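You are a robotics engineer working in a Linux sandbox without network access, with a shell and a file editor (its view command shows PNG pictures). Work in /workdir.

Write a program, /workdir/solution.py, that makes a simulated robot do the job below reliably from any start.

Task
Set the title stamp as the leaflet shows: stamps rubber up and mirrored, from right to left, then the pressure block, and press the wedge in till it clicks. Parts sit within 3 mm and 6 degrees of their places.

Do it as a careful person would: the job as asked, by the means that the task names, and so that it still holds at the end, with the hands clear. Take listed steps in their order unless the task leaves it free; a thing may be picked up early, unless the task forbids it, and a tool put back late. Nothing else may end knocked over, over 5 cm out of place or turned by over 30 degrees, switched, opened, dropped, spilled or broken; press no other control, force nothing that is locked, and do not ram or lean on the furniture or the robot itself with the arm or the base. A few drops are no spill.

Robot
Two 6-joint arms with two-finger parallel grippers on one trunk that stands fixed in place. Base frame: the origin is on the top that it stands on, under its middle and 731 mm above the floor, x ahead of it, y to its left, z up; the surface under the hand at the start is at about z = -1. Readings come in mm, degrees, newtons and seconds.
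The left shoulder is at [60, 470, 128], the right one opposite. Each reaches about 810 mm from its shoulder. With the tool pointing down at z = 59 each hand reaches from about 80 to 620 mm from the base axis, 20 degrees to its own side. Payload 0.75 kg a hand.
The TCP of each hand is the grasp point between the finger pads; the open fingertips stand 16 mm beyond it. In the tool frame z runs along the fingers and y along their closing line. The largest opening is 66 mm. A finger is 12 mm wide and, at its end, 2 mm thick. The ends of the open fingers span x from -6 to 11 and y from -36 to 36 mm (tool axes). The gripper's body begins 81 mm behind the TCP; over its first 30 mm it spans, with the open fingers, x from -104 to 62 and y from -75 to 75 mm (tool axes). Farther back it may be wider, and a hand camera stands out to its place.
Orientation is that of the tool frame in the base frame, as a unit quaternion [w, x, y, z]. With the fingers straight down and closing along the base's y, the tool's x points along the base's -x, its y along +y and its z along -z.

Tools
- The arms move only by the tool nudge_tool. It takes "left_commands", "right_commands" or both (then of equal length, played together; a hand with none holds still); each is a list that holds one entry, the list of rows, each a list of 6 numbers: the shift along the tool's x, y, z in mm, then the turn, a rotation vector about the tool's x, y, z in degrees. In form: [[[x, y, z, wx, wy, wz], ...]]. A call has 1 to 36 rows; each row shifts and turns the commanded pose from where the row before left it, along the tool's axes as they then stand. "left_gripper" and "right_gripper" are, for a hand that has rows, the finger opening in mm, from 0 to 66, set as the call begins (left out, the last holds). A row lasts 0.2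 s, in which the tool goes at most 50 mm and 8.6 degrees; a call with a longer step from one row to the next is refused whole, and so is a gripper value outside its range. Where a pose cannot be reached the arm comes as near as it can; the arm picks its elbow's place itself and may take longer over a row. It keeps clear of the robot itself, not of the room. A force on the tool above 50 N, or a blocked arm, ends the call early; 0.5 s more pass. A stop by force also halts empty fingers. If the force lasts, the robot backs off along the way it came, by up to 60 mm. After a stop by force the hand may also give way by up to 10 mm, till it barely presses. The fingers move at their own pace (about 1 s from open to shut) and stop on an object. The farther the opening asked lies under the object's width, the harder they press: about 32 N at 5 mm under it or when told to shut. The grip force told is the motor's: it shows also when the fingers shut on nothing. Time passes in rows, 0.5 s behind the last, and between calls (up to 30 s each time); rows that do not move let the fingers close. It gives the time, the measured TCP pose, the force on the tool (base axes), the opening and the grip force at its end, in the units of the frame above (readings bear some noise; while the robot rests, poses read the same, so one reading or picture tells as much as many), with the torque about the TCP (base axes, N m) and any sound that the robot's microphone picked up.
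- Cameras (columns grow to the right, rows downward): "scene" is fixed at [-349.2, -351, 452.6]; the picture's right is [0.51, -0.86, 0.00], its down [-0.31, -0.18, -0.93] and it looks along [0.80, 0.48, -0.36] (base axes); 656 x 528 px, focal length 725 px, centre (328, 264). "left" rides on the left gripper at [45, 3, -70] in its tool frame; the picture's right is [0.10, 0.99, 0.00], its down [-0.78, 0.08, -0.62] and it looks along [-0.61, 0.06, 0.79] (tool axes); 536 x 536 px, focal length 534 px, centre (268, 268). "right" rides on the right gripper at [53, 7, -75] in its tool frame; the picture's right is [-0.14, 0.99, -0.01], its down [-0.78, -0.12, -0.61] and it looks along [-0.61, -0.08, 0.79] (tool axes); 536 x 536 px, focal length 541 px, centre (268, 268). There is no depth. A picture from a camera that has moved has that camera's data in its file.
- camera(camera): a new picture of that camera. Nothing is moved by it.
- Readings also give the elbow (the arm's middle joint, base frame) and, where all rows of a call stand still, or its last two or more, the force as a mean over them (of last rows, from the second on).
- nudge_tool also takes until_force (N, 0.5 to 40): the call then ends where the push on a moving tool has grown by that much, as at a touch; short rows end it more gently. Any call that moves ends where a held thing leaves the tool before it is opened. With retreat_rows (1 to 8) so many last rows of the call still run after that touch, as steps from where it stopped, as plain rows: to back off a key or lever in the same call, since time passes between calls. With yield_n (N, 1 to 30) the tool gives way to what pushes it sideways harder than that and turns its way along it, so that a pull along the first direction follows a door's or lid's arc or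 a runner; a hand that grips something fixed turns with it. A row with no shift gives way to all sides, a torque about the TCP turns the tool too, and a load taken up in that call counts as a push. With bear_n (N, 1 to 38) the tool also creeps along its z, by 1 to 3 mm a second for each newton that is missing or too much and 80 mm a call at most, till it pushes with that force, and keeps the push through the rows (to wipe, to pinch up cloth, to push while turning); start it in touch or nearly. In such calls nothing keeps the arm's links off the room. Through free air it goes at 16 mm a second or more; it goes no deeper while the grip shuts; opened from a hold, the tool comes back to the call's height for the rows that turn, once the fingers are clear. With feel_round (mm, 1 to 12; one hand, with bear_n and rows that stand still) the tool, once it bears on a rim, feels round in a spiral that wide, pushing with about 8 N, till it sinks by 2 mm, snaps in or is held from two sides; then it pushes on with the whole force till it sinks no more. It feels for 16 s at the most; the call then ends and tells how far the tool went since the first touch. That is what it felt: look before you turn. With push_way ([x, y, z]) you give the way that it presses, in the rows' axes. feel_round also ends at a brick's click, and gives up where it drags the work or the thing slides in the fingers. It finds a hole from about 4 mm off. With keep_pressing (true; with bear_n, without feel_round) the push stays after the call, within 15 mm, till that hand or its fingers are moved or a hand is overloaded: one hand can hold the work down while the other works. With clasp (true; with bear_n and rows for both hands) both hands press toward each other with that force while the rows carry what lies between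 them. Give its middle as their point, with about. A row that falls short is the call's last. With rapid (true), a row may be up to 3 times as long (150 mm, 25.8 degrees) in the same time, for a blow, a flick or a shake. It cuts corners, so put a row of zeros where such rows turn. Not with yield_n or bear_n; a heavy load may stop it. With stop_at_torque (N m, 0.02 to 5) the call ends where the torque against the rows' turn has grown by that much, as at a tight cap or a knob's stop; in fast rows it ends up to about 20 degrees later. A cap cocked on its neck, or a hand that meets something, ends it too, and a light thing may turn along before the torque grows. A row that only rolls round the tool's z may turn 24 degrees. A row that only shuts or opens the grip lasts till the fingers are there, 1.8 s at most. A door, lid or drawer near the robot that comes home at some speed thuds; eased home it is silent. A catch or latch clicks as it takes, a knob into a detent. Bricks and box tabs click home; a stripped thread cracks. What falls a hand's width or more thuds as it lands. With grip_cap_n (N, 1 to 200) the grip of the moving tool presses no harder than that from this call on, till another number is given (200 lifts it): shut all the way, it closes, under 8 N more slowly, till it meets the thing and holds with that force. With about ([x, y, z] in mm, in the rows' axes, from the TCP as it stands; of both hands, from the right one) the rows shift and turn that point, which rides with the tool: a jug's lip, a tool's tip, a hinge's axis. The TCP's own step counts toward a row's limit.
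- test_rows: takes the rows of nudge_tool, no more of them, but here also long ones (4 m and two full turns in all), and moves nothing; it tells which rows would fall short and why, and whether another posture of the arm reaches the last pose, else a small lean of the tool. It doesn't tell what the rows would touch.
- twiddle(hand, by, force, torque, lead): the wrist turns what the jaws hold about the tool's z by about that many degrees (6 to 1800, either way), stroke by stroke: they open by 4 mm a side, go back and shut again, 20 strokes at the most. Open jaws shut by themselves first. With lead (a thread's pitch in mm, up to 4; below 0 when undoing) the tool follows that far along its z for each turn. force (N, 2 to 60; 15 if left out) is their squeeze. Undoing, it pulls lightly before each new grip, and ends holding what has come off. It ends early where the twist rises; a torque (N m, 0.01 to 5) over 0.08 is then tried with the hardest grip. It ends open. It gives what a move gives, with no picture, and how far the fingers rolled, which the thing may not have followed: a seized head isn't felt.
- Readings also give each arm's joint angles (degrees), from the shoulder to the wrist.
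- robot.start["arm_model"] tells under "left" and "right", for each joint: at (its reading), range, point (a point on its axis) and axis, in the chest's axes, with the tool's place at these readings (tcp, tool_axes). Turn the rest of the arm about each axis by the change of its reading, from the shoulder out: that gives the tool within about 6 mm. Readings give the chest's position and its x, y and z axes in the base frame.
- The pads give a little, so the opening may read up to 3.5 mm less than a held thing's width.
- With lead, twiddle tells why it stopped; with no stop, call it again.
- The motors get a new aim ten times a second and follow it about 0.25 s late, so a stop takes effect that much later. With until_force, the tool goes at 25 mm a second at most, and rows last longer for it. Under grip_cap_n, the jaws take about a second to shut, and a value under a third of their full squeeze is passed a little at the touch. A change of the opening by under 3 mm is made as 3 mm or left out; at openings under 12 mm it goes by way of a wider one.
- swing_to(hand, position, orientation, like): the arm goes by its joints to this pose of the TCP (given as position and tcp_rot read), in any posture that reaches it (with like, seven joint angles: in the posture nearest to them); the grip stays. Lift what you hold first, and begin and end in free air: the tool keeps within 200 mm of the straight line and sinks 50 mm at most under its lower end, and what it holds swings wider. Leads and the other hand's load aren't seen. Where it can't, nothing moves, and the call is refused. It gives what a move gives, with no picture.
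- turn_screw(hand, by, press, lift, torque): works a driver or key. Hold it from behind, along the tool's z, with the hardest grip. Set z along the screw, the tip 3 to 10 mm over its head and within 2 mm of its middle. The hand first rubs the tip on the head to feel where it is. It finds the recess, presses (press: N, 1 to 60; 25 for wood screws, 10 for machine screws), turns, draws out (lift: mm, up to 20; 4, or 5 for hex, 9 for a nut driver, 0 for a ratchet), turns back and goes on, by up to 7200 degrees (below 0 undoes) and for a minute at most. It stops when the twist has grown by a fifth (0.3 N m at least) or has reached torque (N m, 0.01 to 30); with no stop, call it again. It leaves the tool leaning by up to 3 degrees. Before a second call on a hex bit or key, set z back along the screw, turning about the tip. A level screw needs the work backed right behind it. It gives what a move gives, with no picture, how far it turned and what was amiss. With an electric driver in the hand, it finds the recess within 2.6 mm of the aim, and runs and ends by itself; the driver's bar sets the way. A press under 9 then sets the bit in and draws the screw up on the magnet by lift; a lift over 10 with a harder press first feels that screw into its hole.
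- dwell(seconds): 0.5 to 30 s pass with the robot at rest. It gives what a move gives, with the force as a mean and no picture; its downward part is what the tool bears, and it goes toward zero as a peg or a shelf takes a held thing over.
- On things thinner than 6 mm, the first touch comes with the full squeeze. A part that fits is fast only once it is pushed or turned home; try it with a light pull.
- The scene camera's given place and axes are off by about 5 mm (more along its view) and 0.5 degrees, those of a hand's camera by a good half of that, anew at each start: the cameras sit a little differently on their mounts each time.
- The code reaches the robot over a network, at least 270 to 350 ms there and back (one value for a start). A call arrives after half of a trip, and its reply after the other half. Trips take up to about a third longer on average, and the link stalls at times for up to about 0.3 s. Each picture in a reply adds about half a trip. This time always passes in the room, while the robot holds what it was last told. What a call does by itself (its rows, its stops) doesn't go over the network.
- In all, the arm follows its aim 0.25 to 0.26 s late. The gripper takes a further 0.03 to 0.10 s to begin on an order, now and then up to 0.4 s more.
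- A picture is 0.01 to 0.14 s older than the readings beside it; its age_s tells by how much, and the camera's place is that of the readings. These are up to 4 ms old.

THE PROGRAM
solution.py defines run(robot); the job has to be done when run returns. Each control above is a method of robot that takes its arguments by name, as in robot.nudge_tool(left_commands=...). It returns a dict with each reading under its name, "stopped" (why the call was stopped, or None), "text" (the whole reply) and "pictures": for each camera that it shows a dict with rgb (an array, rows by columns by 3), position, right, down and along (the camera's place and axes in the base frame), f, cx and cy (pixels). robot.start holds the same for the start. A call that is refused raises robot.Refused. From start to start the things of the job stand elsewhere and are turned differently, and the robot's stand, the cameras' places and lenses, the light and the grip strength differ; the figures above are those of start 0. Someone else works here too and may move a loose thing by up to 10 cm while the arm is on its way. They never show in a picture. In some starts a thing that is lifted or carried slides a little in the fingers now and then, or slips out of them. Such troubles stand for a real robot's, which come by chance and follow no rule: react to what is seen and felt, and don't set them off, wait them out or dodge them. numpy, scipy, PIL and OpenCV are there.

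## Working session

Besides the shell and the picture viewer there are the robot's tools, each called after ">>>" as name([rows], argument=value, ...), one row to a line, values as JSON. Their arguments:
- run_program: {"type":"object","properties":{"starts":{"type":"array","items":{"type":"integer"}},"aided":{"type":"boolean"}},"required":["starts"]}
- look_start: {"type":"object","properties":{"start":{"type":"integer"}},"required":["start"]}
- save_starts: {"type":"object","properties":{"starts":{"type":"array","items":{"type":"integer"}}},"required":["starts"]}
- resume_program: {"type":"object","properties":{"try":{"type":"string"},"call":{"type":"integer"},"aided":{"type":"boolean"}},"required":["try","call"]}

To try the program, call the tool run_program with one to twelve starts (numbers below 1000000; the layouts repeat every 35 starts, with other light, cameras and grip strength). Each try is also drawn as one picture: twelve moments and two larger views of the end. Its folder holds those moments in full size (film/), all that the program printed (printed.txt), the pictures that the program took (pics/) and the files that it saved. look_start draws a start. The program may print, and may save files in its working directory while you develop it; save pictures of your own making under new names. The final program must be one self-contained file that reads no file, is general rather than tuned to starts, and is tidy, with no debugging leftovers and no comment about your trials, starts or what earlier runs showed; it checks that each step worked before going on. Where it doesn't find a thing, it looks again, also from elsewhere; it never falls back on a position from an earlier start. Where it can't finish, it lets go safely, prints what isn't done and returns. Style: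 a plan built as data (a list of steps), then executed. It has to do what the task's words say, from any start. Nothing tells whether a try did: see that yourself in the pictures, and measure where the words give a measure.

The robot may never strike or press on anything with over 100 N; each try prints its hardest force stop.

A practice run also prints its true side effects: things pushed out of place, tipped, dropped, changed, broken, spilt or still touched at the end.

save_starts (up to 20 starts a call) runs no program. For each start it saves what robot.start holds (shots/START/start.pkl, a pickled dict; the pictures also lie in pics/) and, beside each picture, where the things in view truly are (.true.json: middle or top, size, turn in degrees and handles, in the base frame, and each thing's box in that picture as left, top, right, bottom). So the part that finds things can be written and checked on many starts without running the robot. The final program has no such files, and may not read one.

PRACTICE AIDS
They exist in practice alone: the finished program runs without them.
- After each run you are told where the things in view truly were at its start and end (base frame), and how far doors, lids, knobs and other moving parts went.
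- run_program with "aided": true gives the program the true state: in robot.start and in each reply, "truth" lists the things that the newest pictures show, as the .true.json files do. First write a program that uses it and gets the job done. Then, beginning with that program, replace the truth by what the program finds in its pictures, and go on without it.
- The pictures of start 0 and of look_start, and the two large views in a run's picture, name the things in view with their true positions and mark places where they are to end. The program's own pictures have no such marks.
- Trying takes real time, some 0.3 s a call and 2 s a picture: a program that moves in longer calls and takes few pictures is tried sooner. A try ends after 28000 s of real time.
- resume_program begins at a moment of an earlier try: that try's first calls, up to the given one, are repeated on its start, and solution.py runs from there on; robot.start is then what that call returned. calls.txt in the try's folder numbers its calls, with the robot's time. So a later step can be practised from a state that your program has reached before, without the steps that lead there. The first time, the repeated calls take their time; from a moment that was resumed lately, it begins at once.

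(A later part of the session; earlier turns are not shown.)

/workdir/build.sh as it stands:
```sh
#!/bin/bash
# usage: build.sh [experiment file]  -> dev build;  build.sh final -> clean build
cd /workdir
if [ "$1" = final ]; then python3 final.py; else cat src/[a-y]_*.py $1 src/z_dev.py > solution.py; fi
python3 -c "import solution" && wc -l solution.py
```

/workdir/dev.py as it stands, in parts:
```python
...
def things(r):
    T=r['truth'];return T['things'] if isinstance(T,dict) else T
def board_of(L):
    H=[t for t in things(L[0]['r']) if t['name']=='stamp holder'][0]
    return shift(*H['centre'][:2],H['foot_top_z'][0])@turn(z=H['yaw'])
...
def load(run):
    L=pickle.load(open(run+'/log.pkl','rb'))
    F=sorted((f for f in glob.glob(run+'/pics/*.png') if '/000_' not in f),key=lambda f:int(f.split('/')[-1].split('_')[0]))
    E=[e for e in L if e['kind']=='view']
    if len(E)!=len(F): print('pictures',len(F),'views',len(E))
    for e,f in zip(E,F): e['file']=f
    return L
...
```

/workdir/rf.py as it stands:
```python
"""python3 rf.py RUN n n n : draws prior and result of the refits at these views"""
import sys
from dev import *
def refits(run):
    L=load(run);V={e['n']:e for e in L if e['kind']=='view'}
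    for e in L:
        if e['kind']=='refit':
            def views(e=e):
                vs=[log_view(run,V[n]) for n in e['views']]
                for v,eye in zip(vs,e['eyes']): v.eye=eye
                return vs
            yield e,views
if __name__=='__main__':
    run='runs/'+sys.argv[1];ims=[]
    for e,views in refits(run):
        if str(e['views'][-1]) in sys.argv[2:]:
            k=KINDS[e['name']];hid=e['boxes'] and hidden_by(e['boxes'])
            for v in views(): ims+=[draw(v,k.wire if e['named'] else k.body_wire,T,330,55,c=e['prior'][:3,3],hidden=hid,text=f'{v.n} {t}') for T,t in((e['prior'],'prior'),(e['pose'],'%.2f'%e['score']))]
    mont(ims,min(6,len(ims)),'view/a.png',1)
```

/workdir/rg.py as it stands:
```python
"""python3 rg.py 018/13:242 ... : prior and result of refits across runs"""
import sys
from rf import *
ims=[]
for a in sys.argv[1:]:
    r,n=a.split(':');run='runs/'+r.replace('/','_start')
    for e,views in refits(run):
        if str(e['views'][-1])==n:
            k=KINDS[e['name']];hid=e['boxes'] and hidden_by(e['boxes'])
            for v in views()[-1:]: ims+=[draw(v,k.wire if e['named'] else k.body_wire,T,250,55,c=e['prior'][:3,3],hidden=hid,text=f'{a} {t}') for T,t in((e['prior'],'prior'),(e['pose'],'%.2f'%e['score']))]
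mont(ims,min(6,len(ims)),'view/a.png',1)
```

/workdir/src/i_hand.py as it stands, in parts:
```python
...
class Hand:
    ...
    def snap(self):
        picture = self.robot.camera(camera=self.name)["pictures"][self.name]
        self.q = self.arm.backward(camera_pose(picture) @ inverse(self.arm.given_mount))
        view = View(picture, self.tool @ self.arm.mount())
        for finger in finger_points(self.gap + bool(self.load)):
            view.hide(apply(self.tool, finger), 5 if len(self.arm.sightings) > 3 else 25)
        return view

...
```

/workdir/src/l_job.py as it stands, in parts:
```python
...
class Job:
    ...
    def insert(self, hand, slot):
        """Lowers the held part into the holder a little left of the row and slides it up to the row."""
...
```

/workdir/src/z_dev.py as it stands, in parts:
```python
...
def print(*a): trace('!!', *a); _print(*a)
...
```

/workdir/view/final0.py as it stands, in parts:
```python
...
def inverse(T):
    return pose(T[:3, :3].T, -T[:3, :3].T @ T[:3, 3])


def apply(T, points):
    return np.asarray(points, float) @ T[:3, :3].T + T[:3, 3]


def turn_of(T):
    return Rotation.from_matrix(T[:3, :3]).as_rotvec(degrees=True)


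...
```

```bash
cd /workdir; ls runs/021_start41; grep -n "^wedge" runs/021_start41/trace.txt | head -1; awk '/^wedge/{f=1} f' runs/021_start41/trace.txt | grep -v "^SNAP\|  press" | cut -c1-150 | sed 's/glyph.*//' | head -58
```

```text
calls.txt
film
film.png
log.pkl
pics
printed.txt
snaps.pkl
solution.py
trace.txt
163:wedge [189.8  143.99   5.  ] right [ 15. -90.   5.] [-0.05  0.12 -0.99] [ 0.   -0.13 -0.99] [ 0.    0.99 -0.13]
wedge [189.8  143.99   5.  ] right [ 15. -90.   5.] [-0.05  0.12 -0.99] [ 0.   -0.13 -0.99] [ 0.    0.99 -0.13]
    refit [355] wedge [ 0.12 -0.02  0.    0.   -0.    0.07] 0.94 of 0.94 0.94 0.94 seen 1.00 paint 0.90 
    refit [357] wedge [0.07 0.01 0.   0.   0.   0.15] 0.94 of 0.94 0.94 0.94 seen 1.00 paint 0.90 
    refit [363] wedge [-0.17 -0.22  0.1  -0.01  0.75 -0.01] 0.95 of 0.95 0.96 0.41 seen 0.68 paint 0.94 
    refit [365] wedge [-0.01 -0.01  0.01 -0.    0.02 -0.02] 0.99 of 0.99 0.99 0.53 seen 0.68 paint 0.83 
wedge [ 15.45 -88.75   5.  ] left [-105.5    0.    26. ] [-0.   -0.61 -0.79] [ 0.79  0.   -0.61] [-0.61  0.   -0.79]
    refit [372] wedge [-0.06  0.05  0.   -0.   -0.    0.26] 0.94 of 0.94 0.94 0.94 seen 1.00 paint 0.49 
    refit [376] wedge [ 0.02  0.06  0.    0.   -0.    0.14] 0.92 of 0.92 0.92 0.92 seen 1.00 paint 0.49 
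    refit [384] wedge [-0.03 -0.03  0.17 -0.01  0.12 -0.01] 0.84 of 0.84 0.79 0.97 seen 0.62 paint 0.49 
    refit [386] wedge [-0.17  0.01  0.51 -0.    0.05  0.01] 0.91 of 0.91 0.89 0.83 seen 0.63 paint 0.96 
    refit [389] wedge [-1.54  0.01  0.85  0.1   9.86 -0.06] 0.87 of 0.71 0.67 0.87 seen 0.67 paint 0.95 
  rim [-0.71 -0.45 15.48 -0.13  0.22 -0.13]
  in [ 0.95  0.71  0.68 -0.1  -0.17 -0.15] [-0.7, 1.0, 2.4]
    refit [397] wedge [  0.15   0.42   0.08   0.07 -10.92   0.06] 0.46 of 0.23 0.32 0.46 seen 0.82 paint 0.46 
    refit [397, 399, 401] wedge [ -4.51   0.91  -0.39  -0.03 -10.99   0.46] 0.56 of 0.20 0.24 0.56 seen 0.65 paint 0.89 
!! wedge: it does not sit right
wedge [-110.01    0.91   25.61] left [-105.5    0.    26. ] [ 0.06 -0.   -1.  ] [ 0.13 -0.   -0.99] [ 0.99 -0.    0.13]
    refit [403] wedge [ 0.02  0.03  0.   -0.   -0.   -0.15] 0.66 of 0.66 0.70 0.49 seen 0.77 paint 0.95 
    refit [405] wedge [ 0.11 -0.16  0.   -0.    0.   -0.03] 0.65 of 0.65 0.65 0.51 seen 0.66 paint 0.92 
    refit [409] wedge [ 1.95 -0.38 -3.33  1.77 -0.27  0.76] 0.58 of 0.45 0.58 0.53 seen 0.59 paint 0.16 
    refit [411] wedge [ 2.67 -0.89 -4.41 -0.24 -1.17  0.09] 0.80 of 0.67 0.80 0.60 seen 0.62 paint 0.69 
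    refit [415] wedge [ 0.98 -0.43  0.29  1.15  5.04  0.42] 0.75 of 0.51 0.75 0.77 seen 0.65 paint 0.67 
  rim [ 1.92  1.31 19.25  0.23 -0.54  0.  ]
  in [ 8.    1.7  15.99  1.26 -2.13 -0.16] [-0.4, -2.0, 26.0]
    refit [424] wedge [ 0.34 -0.49  0.04  0.05  1.13  0.  ] 0.63 of 0.63 0.69 0.46 seen 0.65 paint 0.79 
    refit [430] wedge [-0.15  0.05 -0.12 -0.   -0.75 -0.01] 0.67 of 0.67 0.67 0.62 seen 0.65 paint 0.66 
  rim [-3.27  1.02 15.1  -0.02  0.4   0.07]
  in [-8.06  6.49  4.49  0.06  0.55  0.16] [0.3, 9.4, 16.3]
    refit [441] wedge [-0.2   0.16 -2.09  0.05  7.78 -0.05] 0.37 of 0.07 0.13 0.37 seen 0.50 paint 0.07 
    refit [441, 443, 445] wedge [-0.99  1.08 -4.74 -0.2   4.54  0.21] 0.39 of 0.10 0.09 0.39 seen 0.56 paint 0.05 
!! wedge: it is not in its slot
noted wedge [-150.45    1.52    5.  ] 0.75
inspected wedge [-150.31    1.49    5.  ] [ 1. -0.  0.] 0.58
noted wedge [-150.45    1.58    5.  ] 0.61
inspected wedge [-150.28    1.49    5.  ] [ 1. -0.  0.] 0.59
wedge [-150.28    1.49    5.  ] left [-105.   90.    5.] [ 0. -0. -1.] [-0.  0. -1.] [ 0.87 -0.5  -0.  ]
    refit [463] wedge [-0.05  0.05  0.   -0.    0.   -0.04] 0.97 of 0.97 0.97 0.97 seen 0.65 paint 0.92 
    refit [465] wedge [-0.17 -0.03  0.    0.    0.   -0.07] 0.90 of 0.90 0.90 0.90 seen 1.00 paint 0.61 
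    refit [470] wedge [-0.15 -0.4   0.04  0.01 -0.52 -0.16] 0.90 of 0.90 0.93 0.92 seen 0.70 paint 0.29 
    refit [472] wedge [-0.09 -0.01  0.12  0.02  0.31 -0.08] 0.93 of 0.93 0.96 0.90 seen 0.70 paint 0.80 
wedge [-104.67   90.15    5.  ] left [-105.5    0.    26. ] [ 0.53 -0.3  -0.79] [ 0.79  0.   -0.61] [-0.61  0.   -0.79]
    refit [478] wedge [ 0.38 -0.44  0.   -0.   -0.    1.56] 0.78 of 0.72 0.78 0.78 seen 1.00 paint 0.60 
    refit [480] wedge [ 0.04  0.04  0.    0.   -0.    0.25] 0.84 of 0.81 0.84 0.84 seen 1.00 paint 0.50 
    refit [484] wedge [-0.97  0.13  1.69 -0.13  3.94 -0.37] 0.92 of 0.80 0.92 0.96 seen 0.68 paint 0.62 
    refit [486] wedge [ 0.05 -0.04 -0.23 -0.02  0.07  0.  ] 0.89 of 0.89 0.95 0.86 seen 0.70 paint 0.96 
    refit [489] wedge [-0.11  0.1   0.03 -0.02 -0.36  0.03] 0.83 of 0.83 0.88 0.81 seen 0.68 paint 0.94 
  rim [-0.07  0.17 16.58  0.02  0.25  0.1 ]
  in [ 0.56  0.47  1.75  0.14 -0.12  0.09] [1.3, -1.8, 3.1]
    refit [496] wedge [-0.21 -0.16  0.69  0.09  0.21 -0.19] 0.91 of 0.76 0.91 0.89 seen 0.70 paint 0.84 
CALL 510 ['heard: snap']
    refit [513, 515, 518, 521] M [-0.21  0.    0.06 -0.   -0.06 -0.  ] 0.85 of 0.85 0.87 0.83 seen 0.77 paint 0.50 
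    refit [513, 515, 518, 521] O [-0.27 -0.02  0.05  0.   -0.04 -0.  ] 0.80 of 0.80 0.83 0.45 seen 0.83 paint 0.50 
    refit [513, 515, 518, 521] N [-0.3   0.45  0.11 -0.16  0.22  0.17] 0.86 of 0.73 0.86 0.75 seen 0.68 paint 0.50 
    refit [513, 515, 518, 521] T [-0.12  0.05 -0.03 -0.01 -0.04  0.  ] 0.82 of 0.82 0.85 0.42 seen 0.63 paint 0.50 
    refit [513, 515, 518, 521] H [-0.31  0.56  0.06 -0.09  0.35  0.17] 0.91 of 0.73 0.91 0.71 seen 0.65 paint 0.72 
    refit [513, 515, 518, 521] heart [-0.23  0.04  0.06 -0.   -0.03  0.  ] 0.90 of 0.90 0.91 0.63 seen 0.62 paint 0.89 
    refit [513, 515, 518, 521] O [-0.47  0.57  0.1  -0.11  0.72 -0.02] 0.91 of 0.71 0.91 0.67 seen 0.54 paint 0.89 
    refit [513, 515, 518, 521] F [-0.26  0.02  0.    0.   -0.08 -0.  ] 0.86 of 0.86 0.87 0.87 seen 0.62 paint 0.79 
```

```bash
cd /workdir && python3 rg.py $(for n in 384 386 389 397 403 409 411 415 430; do echo 021/41:$n; done)
```

```text
(no output)
```

View /workdir/view/a.png

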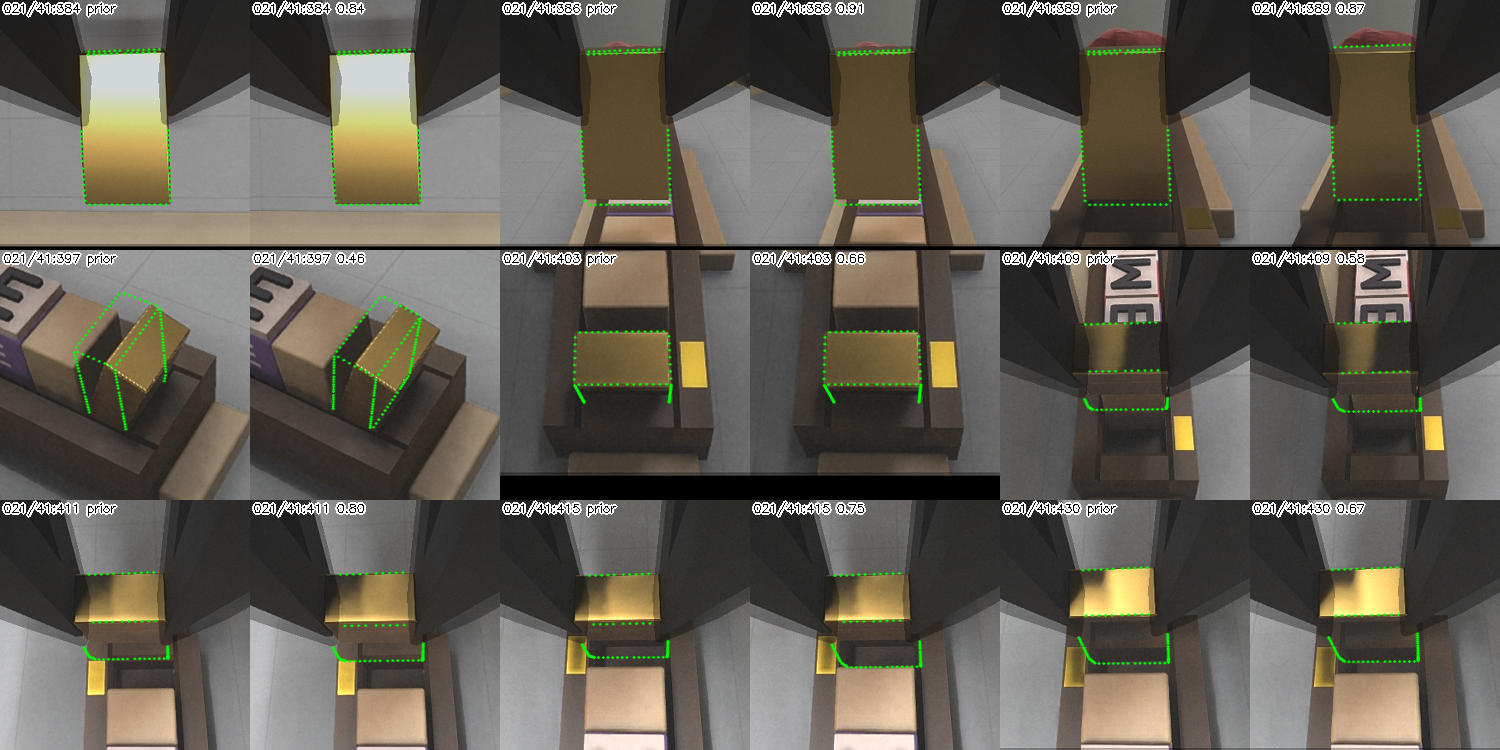

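```bash
cd /workdir && cat > t25.py <<'E'
from rf import *
for r in sorted(glob.glob('runs/01[89]_start*')+glob.glob('runs/020_*')):
    L=load(r);B=board_of(L);V={e['n']:e for e in L if e['kind']=='view'};out=[];last=-99;first=None
    for e in L:
        if e['kind']=='refit' and e['name']=='wedge':
            v=V[e['views'][-1]];t=[t for t in things(v) if 'wedge' in t['name']]
            if not e['in_hand']:
                first=None
                if len(e['freedom'])==6 and t: out.append(f"seat {t[0]['tilt']}")
                continue
            if first is None: first=e['prior'];out.append('|')
            if not t: continue
            tool=v['tool'];tl=lambda T:np.degrees(np.arccos(np.clip((tool@T)[2,2],-1,1)))
            c=apply(inverse(B),t[0]['centre'])
            out.append(f"{t[0]['tilt']:.0f}/{tl(first):.0f}/{tl(e['pose']):.0f}")
    print(r[5:].replace('_start','/'),*out)
print(t[0])
E
python3 t25.py
```

```text
018/13 | 91/91/90 90/90/90 | 89/89/90 1/0/1 0/0/0 seat 0 seat 0
018/17
018/18 | 90/90/90 88/90/87 | 90/90/90 1/1/1 0/0/0 seat 0 seat 0
018/19 | 90/90/89 1/1/1 | 2/0/2 0/2/0 1/2/0 seat 0 seat 0
018/20 | 90/90/89 90/90/89 | 90/90/90 1/1/2 2/1/0 seat 0 seat 0
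018/21 | 90/90/96 84/84/90 | 90/90/91 1/1/0 1/1/0 seat 0 seat 0
019/17 | 90/90/90 0/1/0 | 0/0/0 0/0/0 0/0/0 seat 0 seat 0
019/23 | 89/89/89 1/1/1 0/0/0 seat 0 seat 0
019/24 | 90/90/90 0/0/0 1/0/0 seat 0 seat 0
019/25 | 90/90/90 91/91/90 | 90/90/90 2/2/1 1/1/0 seat 0 seat 0
019/26 | 90/90/90 90/90/90 | 90/90/94 4/4/5 1/1/1 seat 0 seat 0
019/27 | 90/90/90 90/90/90
019/28 | 90/90/92 88/88/90 | 90/90/97 7/7/8 1/1/0 seat 0 seat 0
019/29 | 90/90/90 2/1/1 | 0/0/1 1/1/0 0/0/0 seat 0 seat 0
019/30 | 90/90/88 2/2/0 1/1/2 seat 0 seat 0
019/31 | 91/91/90 91/91/91 | 90/90/92 1/1/2 1/1/0 seat 0 seat 0
020/14 | 90/90/90 91/91/90 | 90/90/90 1/0/0 1/1/1 seat 0 seat 0
020/27 | 90/90/91 90/90/90 | 90/90/90 3/1/3 2/2/1 seat 0 seat 0
020/35 | 90/90/90 90/91/90 | 90/90/88 1/1/1 2/2/0 seat 0 seat 0
020/36 | 90/90/90 90/90/90 | 90/90/88 2/2/1 1/2/0 seat 0 seat 0
020/37 | 90/90/90 1/0/0 1/1/2 seat 0 seat 0
020/49 | 90/90/90 91/91/90 | 90/90/90 1/1/2 3/3/3 seat 0 seat 0
{'name': 'locking wedge', 'centre': [298.0, 132.0, 39.0], 'size': [10.0, 18.0, 32.0], 'yaw': 94.0, 'tilt': 0, 'foot_top_z': [23.0, 55.0]}
```

```bash
cd /workdir && cat resume.py; grep SNAP runs/021_start41/trace.txt | tail -7; cat > exp/r1.py <<'E'
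def go(job, hand, slot):
    def tr(tag):
        hand.snap(); T = hand.robot.truth; T = T['things'] if isinstance(T, dict) else T
        print(tag, [(t['centre'], t['tilt'], t['yaw']) for t in T if 'wedge' in t['name']], hand.load and turn_of(hand.tool @ hand.load.pose @ inverse(slot)).round(1))
    for name in ('push', 'set_fingers', 'travel'):
        def w(*a, f=getattr(hand, name), name=name):
            r = f(*a); tr(name); return r
        setattr(hand, name, w)
    tr('start')
    Job.insert.__closure__[0].cell_contents(job, hand, slot)
E
```

```text
"""python3 resume.py RUN SNAPINDEX [exp file with def go(job,*args)] -> builds solution.py that restores the job; prints the call to resume at"""
import sys,pickle,base64,zlib,subprocess
n,name,b=pickle.load(open(f'runs/{sys.argv[1]}/snaps.pkl','rb'))[int(sys.argv[2])]
go=open(sys.argv[3]).read() if len(sys.argv)>3 else '''
def go(job, step):
    steps = make_plan('M O N T H heart O F star M E'.split())
    first = [i for i, s in enumerate(steps) if s.action == step.action and s.kind is step.kind and s.loose == step.loose][0]
    carry_out(job, steps[first:])
'''
open('exp/_resume.py','w').write(f'''
import base64,zlib
_CALL={n}
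{go}
def run(robot):
    job,args=_loads(zlib.decompress(base64.b64decode({base64.b64encode(zlib.compress(b))!r})),robot)
    go(job,*args)
''')
subprocess.run(['./build.sh','exp/_resume.py']);print('resume',sys.argv[1],'at call',n,name)
SNAP 23 328 insert
SNAP 24 344 set
SNAP 25 384 insert
SNAP 26 409 insert
SNAP 27 484 insert
SNAP 28 496 press
SNAP 29 511 check
```

```bash
cd /workdir && ls && wc -l src/* && cat src/l_job.py
```

```text
build.sh
dev.py
e1.py
ed.py
exp
eyes.pkl
final.py
fitstat.py
glyphs.pkl
k0.py
mont.py
o1.txt
o2.txt
o3.txt
pics
reg.py
rep.py
resume.py
rf.py
rg.py
rim.py
runs
shots
slack.py
solution.py
src
start0
survey.py
survey2.py
t14.py
t15.py
t16.py
t17.py
t18.py
t19.py
t20.py
t21.py
t22.py
t23.py
t24.py
t25.py
tops.pkl
view
vw.py
   65 src/a_head.py
   11 src/b_const.py
  209 src/c_view.py
  117 src/d_edges.py
    6 src/doc.txt
  159 src/e_parts.py
  180 src/f_find.py
  138 src/g_arm.py
   70 src/h_room.py
  235 src/i_hand.py
   92 src/j_plan.py
  114 src/k_scout.py
  294 src/l_job.py
   61 src/z_dev.py
 1751 total

# ------------------------------------------------------------------ the job

# How a part can shift and turn between two walls: in the fingers and in the holder.
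IN_HAND = np.eye(6)[[0, 2, 4, 1, 3, 5]] * [[6], [6], [14], [4], [4], [4]]
IN_CHANNEL = np.eye(6)[[0, 2, 4, 1, 3, 5]] * [[4], [3], [6], [1.5], [1], [1]]
# Where the cameras are aimed in turn, in the base frame, till one of them shows the holder.
FIRST_LOOKS = [(280, 20), (280, 180), (280, -120), (380, 0), (200, 60)]
FITS = 0.45
PLAY = 3.0
# Millimetres and degrees that a part may be off: at the end, when just set, and the wedge before it is pressed.
ALLOWED, SEATED, UNPRESSED = (3, 6), (2.5, 5), (5, 7)
ACROSS = [way + aside for way in (90, 270) for aside in (-30, -15, 0, 15, 30)]
PRESS_LIMIT = 40.0
MOST_MOVES = 24


@dataclass
class Step:
    """What to do with which part, where it belongs, and how many of its kind are then still loose."""
    action: str
    kind: Kind = None
    slot: np.ndarray = None
    loose: int = 0

    def __str__(self):
        return f"{self.action} the {self.kind.name if self.kind else 'row'}"


def make_plan(title):
    """The steps of the job; the row is filled from its right end."""
    steps, edge = [], CHANNEL_HALF[0]
    kinds = [KINDS[name] for name in title] + FILLERS
    for index, kind in enumerate(kinds):
        slot = kind.resting(np.eye(4), edge - kind.half[0], 0, 0, CHANNEL_FLOOR)
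        steps.append(Step("set", kind, slot, kinds[index:].count(kind)))
        edge -= 2 * kind.half[0]
    return steps + [Step("press", KINDS["wedge"], steps[-1].slot), Step("check")]


def sits_in(part, slot, leeway):
    return part is not None and np.all(np.less(apart(slot, part.pose), leeway))


class Job:
    def __init__(self, robot):
        self.room = Room()
        self.hands = [Hand(robot, name, self.room) for name in HANDS]
        self.scout = Scout(self.hands, self.room)
        self.slots = []

    def look_round(self):
        """Finds the holder and the parts; gives the title that the leaflet shows."""
        for hand in self.hands:
            hand.follow(np.linspace(hand.q, hand.rest, 9))
        guesses = [inverse(shift(*place, 13) @ turn(z=-90)) for place in FIRST_LOOKS]
        for hand in self.hands:
            self.scout.use(hand).get_bearings(guesses)
            guesses.insert(0, hand.arm.base())
        title = self.scout.read_title()
        self.scout.survey()
        trace([(p.kind.name, *np.round(p.place[:2]).tolist()) for p in self.room.loose], title)
        return title

    def choose_move(self, step, near, failures):
        """The part to take and its next move; a stop on the way is first seen to be free."""
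        for stop_seen in (False, True):
            parts = self.scout.find(step.kind, step.loose, near)
            if not parts:
                raise Trouble("it is nowhere to be seen")
            part = min(parts, key=lambda part: norm(part.place - near))
            move = plan_move(self.hands, self.room, part, step.slot, failures)
            if not move:
                raise Trouble("no hand can get at it")
            if move.final or stop_seen:
                return part, move
            self.scout.scan(move.goal[:3, 3], FILLERS)

    def pick(self, hand, part, grip):
        """Takes the part by this grip and lifts it."""
        self.scout.use(hand).travel(hand.arm.joints_for(hovering(part.pose @ grip, HOVER)), WIDE)
        part = self.confirm(hand, part)
        tool, near = part.pose @ grip, HOLDER + [other.box for other in self.room.loose + self.room.row]
        openings = grip_width(part.kind, grip) + np.array([20, 16, 12, 8])
        opening = next((gap for gap in openings if hand.clearance(tool, gap, near) > 2), openings[-1])
        if hand.clearance(tool, opening, near) < -1.5:
            raise Trouble("something is in the fingers' way")
        hand.settle(hovering(tool, 20), (2.5, 2, 4), opening)
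        part = self.confirm(hand, part)
        hand.settle(part.pose @ grip, (1.2, 1.5, 1.2))
        hand.set_fingers(0)
        if abs(hand.gap - grip_width(part.kind, grip) + 1.5) > 3:
            raise Trouble(f"the fingers shut to {hand.gap} mm")
        hand.load = Part(part.kind, inverse(hand.tool) @ part.pose, named=part.named)
        hand.load.pose[1, 3] = 0
        hand.rise(HOVER)
        self.gauge(hand)

    def confirm(self, hand, part):
        """The part as the camera above it shows it now; its neighbours are noted anew."""
        view = hand.look()
        self.scout.note_stamps(view)
        self.scout.forget(part.place)
        part = refit([view], part, hidden=hidden_by(self.room.obstacles()))
        if part.score < FITS:
            raise Trouble("it is no longer where it was")
        return part

    def gauge(self, hand):
        """Measures how the part sits in the fingers; gives the tool's pose in the part's frame."""
        if hand.gap < 4:
            raise Trouble("it has left the fingers")
        view = hand.look()
        view.eye = hand.arm.mount()
        load = refit([view], hand.load, IN_HAND)
        if load.score < FITS:
            raise Trouble("it sits askew in the fingers")
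        hand.load = load
        return inverse(load.pose)

    def let_go(self, hand):
        hand.set_fingers(min(hand.gap + 12, WIDE))
        hand.load = None
        hand.rise(HOVER)

    def put_down(self, hand, stop):
        """Sets the held part down on the board, to be taken anew."""
        hand.travel(hand.arm.joints_for(shift(z=HOVER) @ stop @ inverse(hand.load.pose)))
        tool = stop @ self.gauge(hand)
        hand.settle(shift(z=6) @ tool, (3, 3, 2))
        hand.push(shift(z=-1) @ tool)
        kind, named = hand.load.kind, hand.load.named
        part = Part(kind, shift(*(hand.tool - tool)[:2, 3]) @ stop, named=named, guessed=kind.is_stamp and not named)
        self.let_go(hand)
        self.scout.enter(part)

    def insert(self, hand, slot):
        """Lowers the held part into the holder a little left of the row and slides it up to the row."""
        kind, row = hand.load.kind, self.room.row
        edge = row[-1].place[0] - row[-1].kind.half[0] if row else CHANNEL_HALF[0]
        beside = shift(x=min(edge - kind.half[0] - slot[0, 3], 0) - PLAY) @ slot
        entry = shift(x=max(kind.half[0] + 0.5 - CHANNEL_HALF[0] - beside[0, 3], 0)) @ beside
        hand.travel(hand.arm.joints_for(shift(z=HOVER) @ beside @ inverse(hand.load.pose)))
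        for dodge in (shift(), shift(-1.5, 0.8), shift(1.2, -0.8)):
            self.room.clicked = False
            try:
                hand.settle(shift(z=34) @ beside @ self.gauge(hand), (1.5, 2, 3))
                hand.settle(shift(z=17) @ beside @ inverse(hand.load.pose), 9)
                grip = self.gauge(hand)
                hand.settle(shift(z=16) @ dodge @ entry @ grip, (1.1, 0.7, 2))
                trace("  rim", step_between(entry, hand.tool @ hand.load.pose))
                short = hand.push(shift(z=0.5) @ dodge @ entry @ grip)
                trace("  in", step_between(entry, hand.tool @ hand.load.pose), hand.reply[hand.name + "_contact_force"])
                if short < 5:
                    break
            except Blocked as trouble:
                print(f"{kind.name}: {trouble}")
            hand.rise(slot[2, 3] + HOVER - apply(hand.tool, hand.load.place)[2])
        else:
            raise Trouble("it does not go into the holder")
        if kind.name != "wedge":
            hand.push(shift(x=2.5) @ slot @ grip)
            trace("  slid", step_between(slot, hand.tool @ hand.load.pose), hand.reply[hand.name + "_contact_force"])
        self.let_go(hand)

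    def seen_at(self, views, kind, slot, but=None):
        """The part of this kind that the views show at or near this slot, or None."""
        hidden = hidden_by(self.room.obstacles(but))
        part = refit(views, Part(kind, slot, named=kind.is_stamp), IN_CHANNEL, hidden)
        if kind.is_stamp:
            looks_right = max(glyph_match(view, kind, part.pose) for view in views) > 0.55
        else:
            looks_right = outline_score(views, kind, part.pose, hidden) > 0.28
        return part if looks_right and part.score > FITS else None

    def check_seat(self, kind, slot):
        """Looks at the slot from the side, in doubt from both sides, and adds the part to the row if it sits there."""
        place, leeway = slot[:3, 3], UNPRESSED if kind.name == "wedge" else SEATED
        view = self.scout.view_of(place, 150, 38, ACROSS) or self.scout.view_of(place, 150)
        if not view:
            raise Trouble("its slot cannot be seen")
        part = self.seen_at([view], kind, slot)
        if not sits_in(part, slot, leeway):
            part = self.seen_at([view, *self.scout.views_of(place, 150, (90, 270))], kind, slot)
        if not part:
            raise Trouble("it is not in its slot")
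        if not sits_in(part, slot, leeway):
            self.scout.enter(part)
            raise Trouble("it does not sit right")
        self.room.row.append(part)
        self.slots.append(slot)

    def lay_aside(self, hand):
        """Lowers the held part, turned as it is, onto a free spot of the board."""
        hand.rise(HOVER)
        corners = apply(hand.tool, hand.load.corners)
        lowered = shift(*-corners.mean(axis=0)[:2], -corners[:, 2].min()) @ hand.tool
        tools = np.array([shift(*spot[:2]) @ turn(z=yaw) @ lowered
                          for spot in free_spots(self.hands, self.room, None) for yaw in range(0, 360, 30)])
        tool = tools[np.argmin(reach_costs(hand, tools, self.room.obstacles()))]
        hand.travel(hand.arm.joints_for(shift(z=HOVER) @ tool))
        hand.push(tool)

    def recover(self, hand):
        """Brings the hand back into free air, with nothing in it."""
        for _ in range(3):
            try:
                if hand.load and hand.gap > 4:
                    self.lay_aside(hand)
                if hand.opening < WIDE:
                    self.let_go(hand)
                return
            except Trouble as trouble:
                print(f"While freeing the hand: {trouble}")
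        raise Trouble(f"the {hand.name} hand cannot be freed")

    def set(self, step):
        """Brings a part into its slot, by as many grips as that takes."""
        last_seen, failures = step.slot[:3, 3], []
        for _ in range(MOST_MOVES):
            part, move = self.choose_move(step, last_seen, failures)
            trace(step.kind.name, part.place, move.hand.name, move.goal[:3, 3], (part.pose @ move.grip)[:3, 2], (move.goal @ move.grip)[:3, 2], (move.goal @ move.grip)[:3, 0])
            try:
                self.pick(move.hand, part, move.grip)
                if move.final:
                    self.insert(move.hand, move.goal)
                else:
                    self.put_down(move.hand, move.goal)
            except Trouble as trouble:
                print(f"{step.kind.name}: {trouble}")
                failures.append(move)
                self.recover(move.hand)
                last_seen = apply(move.hand.tool, TIP)
                continue
            last_seen = move.goal[:3, 3]
            if move.final:
                try:
                    return self.check_seat(step.kind, move.goal)
                except Trouble as trouble:
                    print(f"{step.kind.name}: {trouble}")
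        raise Trouble("it cannot be brought into its slot")

    def press(self, step):
        """Pushes the wedge's head straight down till it clicks."""
        for _ in range(3):
            if self.room.clicked:
                return
            wedge = self.room.row[-1]
            head = apply(wedge.pose, wedge.kind.half * UP)
            tools = np.array([shift(*head) @ turn(z=heading) @ DOWN @ turn(y=lean) @ shift(*-TIP)
                              for heading in range(0, 360, 15) for lean in range(-30, 31, 5)])
            costs = [reach_costs(hand, tools, self.room.fixtures()) + 0.2 * np.abs(tools[:, 0, 0]) for hand in self.hands]
            which, best = np.unravel_index(np.argmin(costs), np.shape(costs))
            self.scout.use(self.hands[which]).bear_down(tools[best], PRESS_LIMIT)
            if not self.room.clicked:
                self.room.row.pop()
                self.check_seat(step.kind, self.slots.pop())
        if not self.room.clicked:
            raise Trouble("it does not click")

    def check(self, step):
        """Looks over the whole row from both sides."""
        views = [view for x in (-55, 55) for view in self.scout.views_of((x, 0, 30), 200, (90, 270))]
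        wrong = [part.kind.name for part, slot in zip(self.room.row, self.slots)
                 if not (views and sits_in(self.seen_at(views, part.kind, slot, but=part), slot, ALLOWED))]
        if wrong:
            raise Trouble(f"{', '.join(wrong)} cannot be seen to sit right")

    def stand_clear(self):
        for hand in self.hands:
            try:
                if hand.load:
                    self.recover(hand)
                hand.travel(hand.rest, WIDE)
            except Trouble as trouble:
                print(f"The {hand.name} hand is not back at rest: {trouble}")


def carry_out(job, steps):
    for index, step in enumerate(steps):
        try:
            getattr(job, step.action)(step)
        except Trouble as trouble:
            raise Trouble(f"cannot {step}: {trouble}. Not done: {', '.join(map(str, steps[index:]))}") from None


def run(robot):
    job = Job(robot)
    try:
        carry_out(job, make_plan(job.look_round()))
        print("The title is set and the wedge has clicked.")
    except (Trouble, robot.Refused) as trouble:
        print(f"The title stamp is not finished: {trouble}.")
    job.stand_clear()
```

```bash
cd /workdir && cat src/i_hand.py
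```

```text
# ------------------------------------------------------------------ moving and looking with one hand

DOWN = turn(y=180)
ROW_PACE, ROW_LIMIT, MOST_ROWS = np.array([36.0, 8.0]), np.array([48.0, 8.4]), 36
CAMERA_SLANT = 38.0
HOVER = 40.0
WAY = np.linspace(0, 1, 61)[:, None]
DETOURS = np.vstack([np.outer((2, 4, 7, 11, 16, 22), (0, -1, 0, 0, 1, 0)),
                     np.random.default_rng(0).normal(0, np.outer(np.linspace(0.3, 1.5, 200), (12, 12, 12, 9, 15, 70)))])


class Trouble(Exception):
    """Something did not go as planned."""


class Blocked(Trouble):
    """A hand or its load came down on something."""


def eased(count):
    """Shares of a way after each of so many rows, with a gentle start and a gentler end."""
    steps = np.arange(count) + 0.5
    speeds = np.minimum(np.minimum(steps / 2, (steps[::-1] / 4) ** 1.5), 1)
    return np.cumsum(speeds) / speeds.sum()


class Hand:
    """An arm with its gripper and camera. Its poses are true ones, in the board's frame."""

    def __init__(self, robot, name, room):
        self.robot, self.name, self.room = robot, name, room
        self.arm = Arm(name, robot.start)
        self.lag = Lag(self.arm)
        self.note(robot.start)
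        self.command, self.opening = self.q, WIDE
        self.load = None
        self.rest = self.arm.backward(shift(260, 0.85 * self.arm.shoulder[1], 230) @ DOWN)

    def note(self, reply):
        self.reply = reply
        self.q = self.arm.backward(read_tool(reply, self.name))
        self.gap = reply[self.name + "_finger_gap"]
        self.room.clicked |= any(sound in reply["text"] for sound in ("snap", "click"))

    @property
    def tool(self):
        return self.arm.true_tool(self.q)

    def send(self, commands, opening=None, **options):
        """Runs these joint commands as rows of the tool."""
        chain = [self.command]
        for command in commands:
            pieces = np.max(apart(self.arm.forward(chain[-1]), self.arm.forward(command)) / ROW_LIMIT)
            chain += list(np.linspace(chain[-1], command, int(pieces) + 2)[1:])
        poses = self.arm.forward(np.array(chain))
        rows = [np.r_[step[:3, 3], turn_of(step)].tolist() for step in np.linalg.inv(poses[:-1]) @ poses[1:]]
        if opening is not None:
            self.opening = options[self.name + "_gripper"] = float(opening)
        for first in range(0, len(rows), MOST_ROWS):
            self.note(self.robot.nudge_tool(**{self.name + "_commands": [rows[first:first + MOST_ROWS]]}, **options))
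            if self.reply["stopped"] or "out of reach" in self.reply["text"]:
                self.command, self.lag.way = self.q, np.zeros(6)
                raise Trouble(f"the {self.name} arm stopped: {self.reply['stopped'] or 'out of reach'}")
        self.command = chain[-1]

    def follow(self, path, pace=1.0, opening=None):
        """Takes the joints along this path, leading each by its lag."""
        poses = self.arm.forward(path)
        effort = np.cumsum([0] + [1e-6 + np.max(apart(*pair) / ROW_PACE) for pair in zip(poses, poses[1:])])
        marks = effort[-1] * eased(int(effort[-1] / pace) + 5)
        steps = np.array([np.interp(marks, effort, joint) for joint in path.T]).T
        self.send([self.lag.command(*pair) for pair in zip([path[0], *steps], steps)], opening)

    def push(self, T, pace=0.2, opening=None):
        """Moves the tool straight towards this pose, where it may touch something; gives how far above it stays."""
        path = self.arm.joints_for(np.array([blend(self.tool, T, share) for share in np.linspace(0, 1, 8)]))
        if self.arm.leeway(path[-1]) < -SLACK:
            raise Trouble(f"a place is beyond the {self.name} arm's reach")
        self.follow(path, pace, opening)
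        return self.tool[2, 3] - T[2, 3]

    def settle(self, T, tolerance, opening=None):
        """Moves through free air till the fingertips or their load are within so many mm of this pose.

        The tolerance holds across the closing line, along it and upward."""
        point = self.load.place if self.load else TIP
        axes = np.array([np.cross(T[:3, 1], UP), T[:3, 1], UP])
        above = 0.0
        for _ in range(6):
            before, above = above, self.push(T, 0.4, opening)
            if above > 9 or min(before, above) > 5:
                raise Blocked(f"the {self.name} hand is held up on its way down")
            self.lag.learn(self.command, self.q)
            if norm(axes @ (apply(self.tool, point) - apply(T, point)) / tolerance) < 1:
                break

    def bear_down(self, T, most):
        """Sets the shut fingertips down at this pose and pushes harder and harder, up to a click or so many N."""
        self.travel(self.arm.joints_for(shift(z=25) @ T), 0)
        self.settle(shift(z=5) @ T, (1, 1, 2))
        self.push(T)
        lag, aim = self.command - self.arm.joints_for(T), T
        for force in np.arange(0, most + 1, 2):
            q = self.arm.joints_for(aim)
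            self.send(np.linspace(self.command, q + lag + force * self.arm.strain(q), 4)[1:])
            drift = apply(self.tool, TIP) - apply(T, TIP)
            trace("  press", force, drift, self.reply[self.name + "_contact_force"])
            if self.room.clicked or norm(drift[:2]) > 5:
                break
            aim = shift(*-0.5 * drift[:2]) @ aim
        self.rise(HOVER)

    def rise(self, height):
        """Lifts the tool by so much, or by less at the edge of its reach."""
        for share in (1, 0.8, 0.6, 0.4, 0.2):
            above = shift(z=share * height) @ self.tool
            if self.arm.leeway(self.arm.joints_for(above)) > -SLACK:
                self.push(above, 0.4)
                break

    def set_fingers(self, opening):
        self.send([self.command] * 3, opening)

    def clearance(self, poses, gap, obstacles):
        """The room to spare round the gripper at each pose."""
        points, needs = gripper_points(round(gap))
        robot = [(self.arm.base() @ shift(*foot), half) for foot, half in ROBOT_BODY]
        return (distances(spread_over(poses, points), obstacles + robot) - needs).min(axis=-1)

    def ways_to(self, q):
        """Joint paths to q: the straight one, then ever higher arcs, then ever wider detours."""
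        yield self.q + WAY * (q - self.q)
        level = self.q + np.clip(1.25 * WAY - 0.125, 0, 1) * (q - self.q)
        hump = np.minimum(1, 6 * np.minimum(WAY, 1 - WAY))
        for detour in DETOURS:
            yield np.clip(level + hump * detour, JOINT_LOW - SLACK, JOINT_HIGH + SLACK)

    def travel(self, q, opening=None):
        """Swings the arm to these joint angles, in an arc just high enough to pass over everything."""
        obstacles = self.room.obstacles()
        rising = 40 * np.minimum(WAY, 1 - WAY)[:, 0]
        for wanted in (12, 4):
            for path in self.ways_to(q):
                poses = self.arm.true_tool(path)
                room = self.clearance(poses, max(self.gap, opening or 0), obstacles)
                if self.load:
                    room = np.minimum(room, distances(spread_over(poses, self.load.corners), obstacles).min(axis=-1))
                at_ends = np.where(WAY[:, 0] < 0.5, room[0], room[-1])
                if np.all(room >= np.minimum(wanted, at_ends - 1 + rising)) and self.arm.leeway(path).min() >= -SLACK:
                    self.follow(path, 1.0, opening)
                    return self.lag.learn(self.command, self.q)
        raise Trouble(f"the {self.name} arm finds no free way")

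    def look(self):
        """Takes a picture, fixes its pose on the board's grid and learns from that."""
        view = self.snap()
        sure = len(self.arm.sightings) > 7
        covariance = fit_grid(view, *((1.5, 0.5) if sure else (4, 1.2)))
        if covariance is not None:
            self.arm.learn(self.q, view.eye, covariance)
        return view

    def snap(self):
        picture = self.robot.camera(camera=self.name)["pictures"][self.name]
        self.q = self.arm.backward(camera_pose(picture) @ inverse(self.arm.given_mount))
        view = View(picture, self.tool @ self.arm.mount())
        for finger in finger_points(self.gap + bool(self.load)):
            view.hide(apply(self.tool, finger), 5 if len(self.arm.sightings) > 3 else 25)
        return view

    def view_from(self, point, distance, slant=0.0, headings=range(0, 360, 15)):
        """Joint angles that aim the camera at a point, about so far off and so slanted, and their cost."""
        options = list(itertools.product(headings, (0, 12, 25, 38, 50), (1, 0.8, 1.3, 1.7)))
        poses = np.array([turn(z=heading) @ DOWN @ turn(y=CAMERA_SLANT - lean) for heading, lean, _ in options])
        _, leans, ranges = np.array(options).T
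        eyes = poses @ self.arm.mount()
        poses[:, :3, 3] = point - eyes[:, :3, 3] - (distance * ranges)[:, None] * eyes[:, :3, 2]
        joints = self.arm.joints_for(poses)
        costs = np.abs(leans - slant) / 12 + 5 * np.abs(np.log(ranges)) + np.abs(joints - self.q).max(axis=1) / 120
        costs[(self.arm.leeway(joints) < 2) | (self.clearance(poses, WIDE, self.room.obstacles()) < 12)] = np.inf
        return joints[np.argmin(costs)], costs.min()

    def aim(self, point, distance, slant=0.0, headings=range(0, 360, 15)):
        """Brings the camera there; tells whether that could be done."""
        q, cost = self.view_from(np.array(point, float), distance, slant, headings)
        try:
            if cost < np.inf:
                self.travel(q, WIDE)
        except Trouble as trouble:
            print(f"A view is left out: {trouble}")
            return False
        return cost < np.inf

    def sight_holder(self):
        """Fixes the camera's pose by the grid and tells the grid's cells apart by the holder."""
        view = self.snap()
        expected, first = view.eye, not self.arm.sightings
        yaw, millimetres, degrees, margin = (36, 18, 8, -150) if first else (8, 12, 6, -20)
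        align_with_grid(view, yaw, margin)
        covariance = fit_grid(view, millimetres, degrees, margin)
        if covariance is None:
            return False
        cells = np.array([shift(GRID * i, GRID * j) for i in range(-10, 11) for j in range(-7, 8)])
        scores, shares = edge_scores(view, HOLDER_WIRE, cells, 2.0)
        best, second = np.argsort(-scores)[:2]
        if scores[best] < 0.35:
            return False
        view.eye = inverse(cells[best]) @ view.eye
        if first:
            yaw = turn(z=turn_of(view.eye @ inverse(expected))[2])
            self.arm.rough_base = shift(*(view.eye - yaw @ expected)[:2, 3]) @ yaw @ self.arm.rough_base
        trace("holder", self.name, cells[best][:2, 3], scores[[best, second]], shares[best])
        if shares[best] < 0.9 or scores[best] < scores[second] + 0.05:
            return False
        covariance = fit_grid(view, 3, 0.9)
        if covariance is not None:
            self.arm.learn(self.q, view.eye, covariance)
        return covariance is not None

    def get_bearings(self, guesses):
        """Finds the holder from these guesses at the base's pose, then learns the arm's errors from several sides."""
        lengthwise = [[way + aside for aside in (-15, 0, 15)] for way in (0, 180)]
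        for guess in guesses:
            self.arm.rough_base = guess
            for headings in (sum(lengthwise, []), *lengthwise):
                if not self.arm.sightings and self.aim((0, 0, 0), 340, 0, headings):
                    self.sight_holder()
            if self.arm.sightings:
                break
        for (distance, slant), headings in itertools.product(((290, 25), (330, 0), (300, 38)), lengthwise):
            if len(self.arm.sightings) < 4 and self.aim((0, 0, 0), distance, slant, headings):
                self.sight_holder()
        if len(self.arm.sightings) < 3:
            raise Trouble(f"the {self.name} camera does not find the holder")
```

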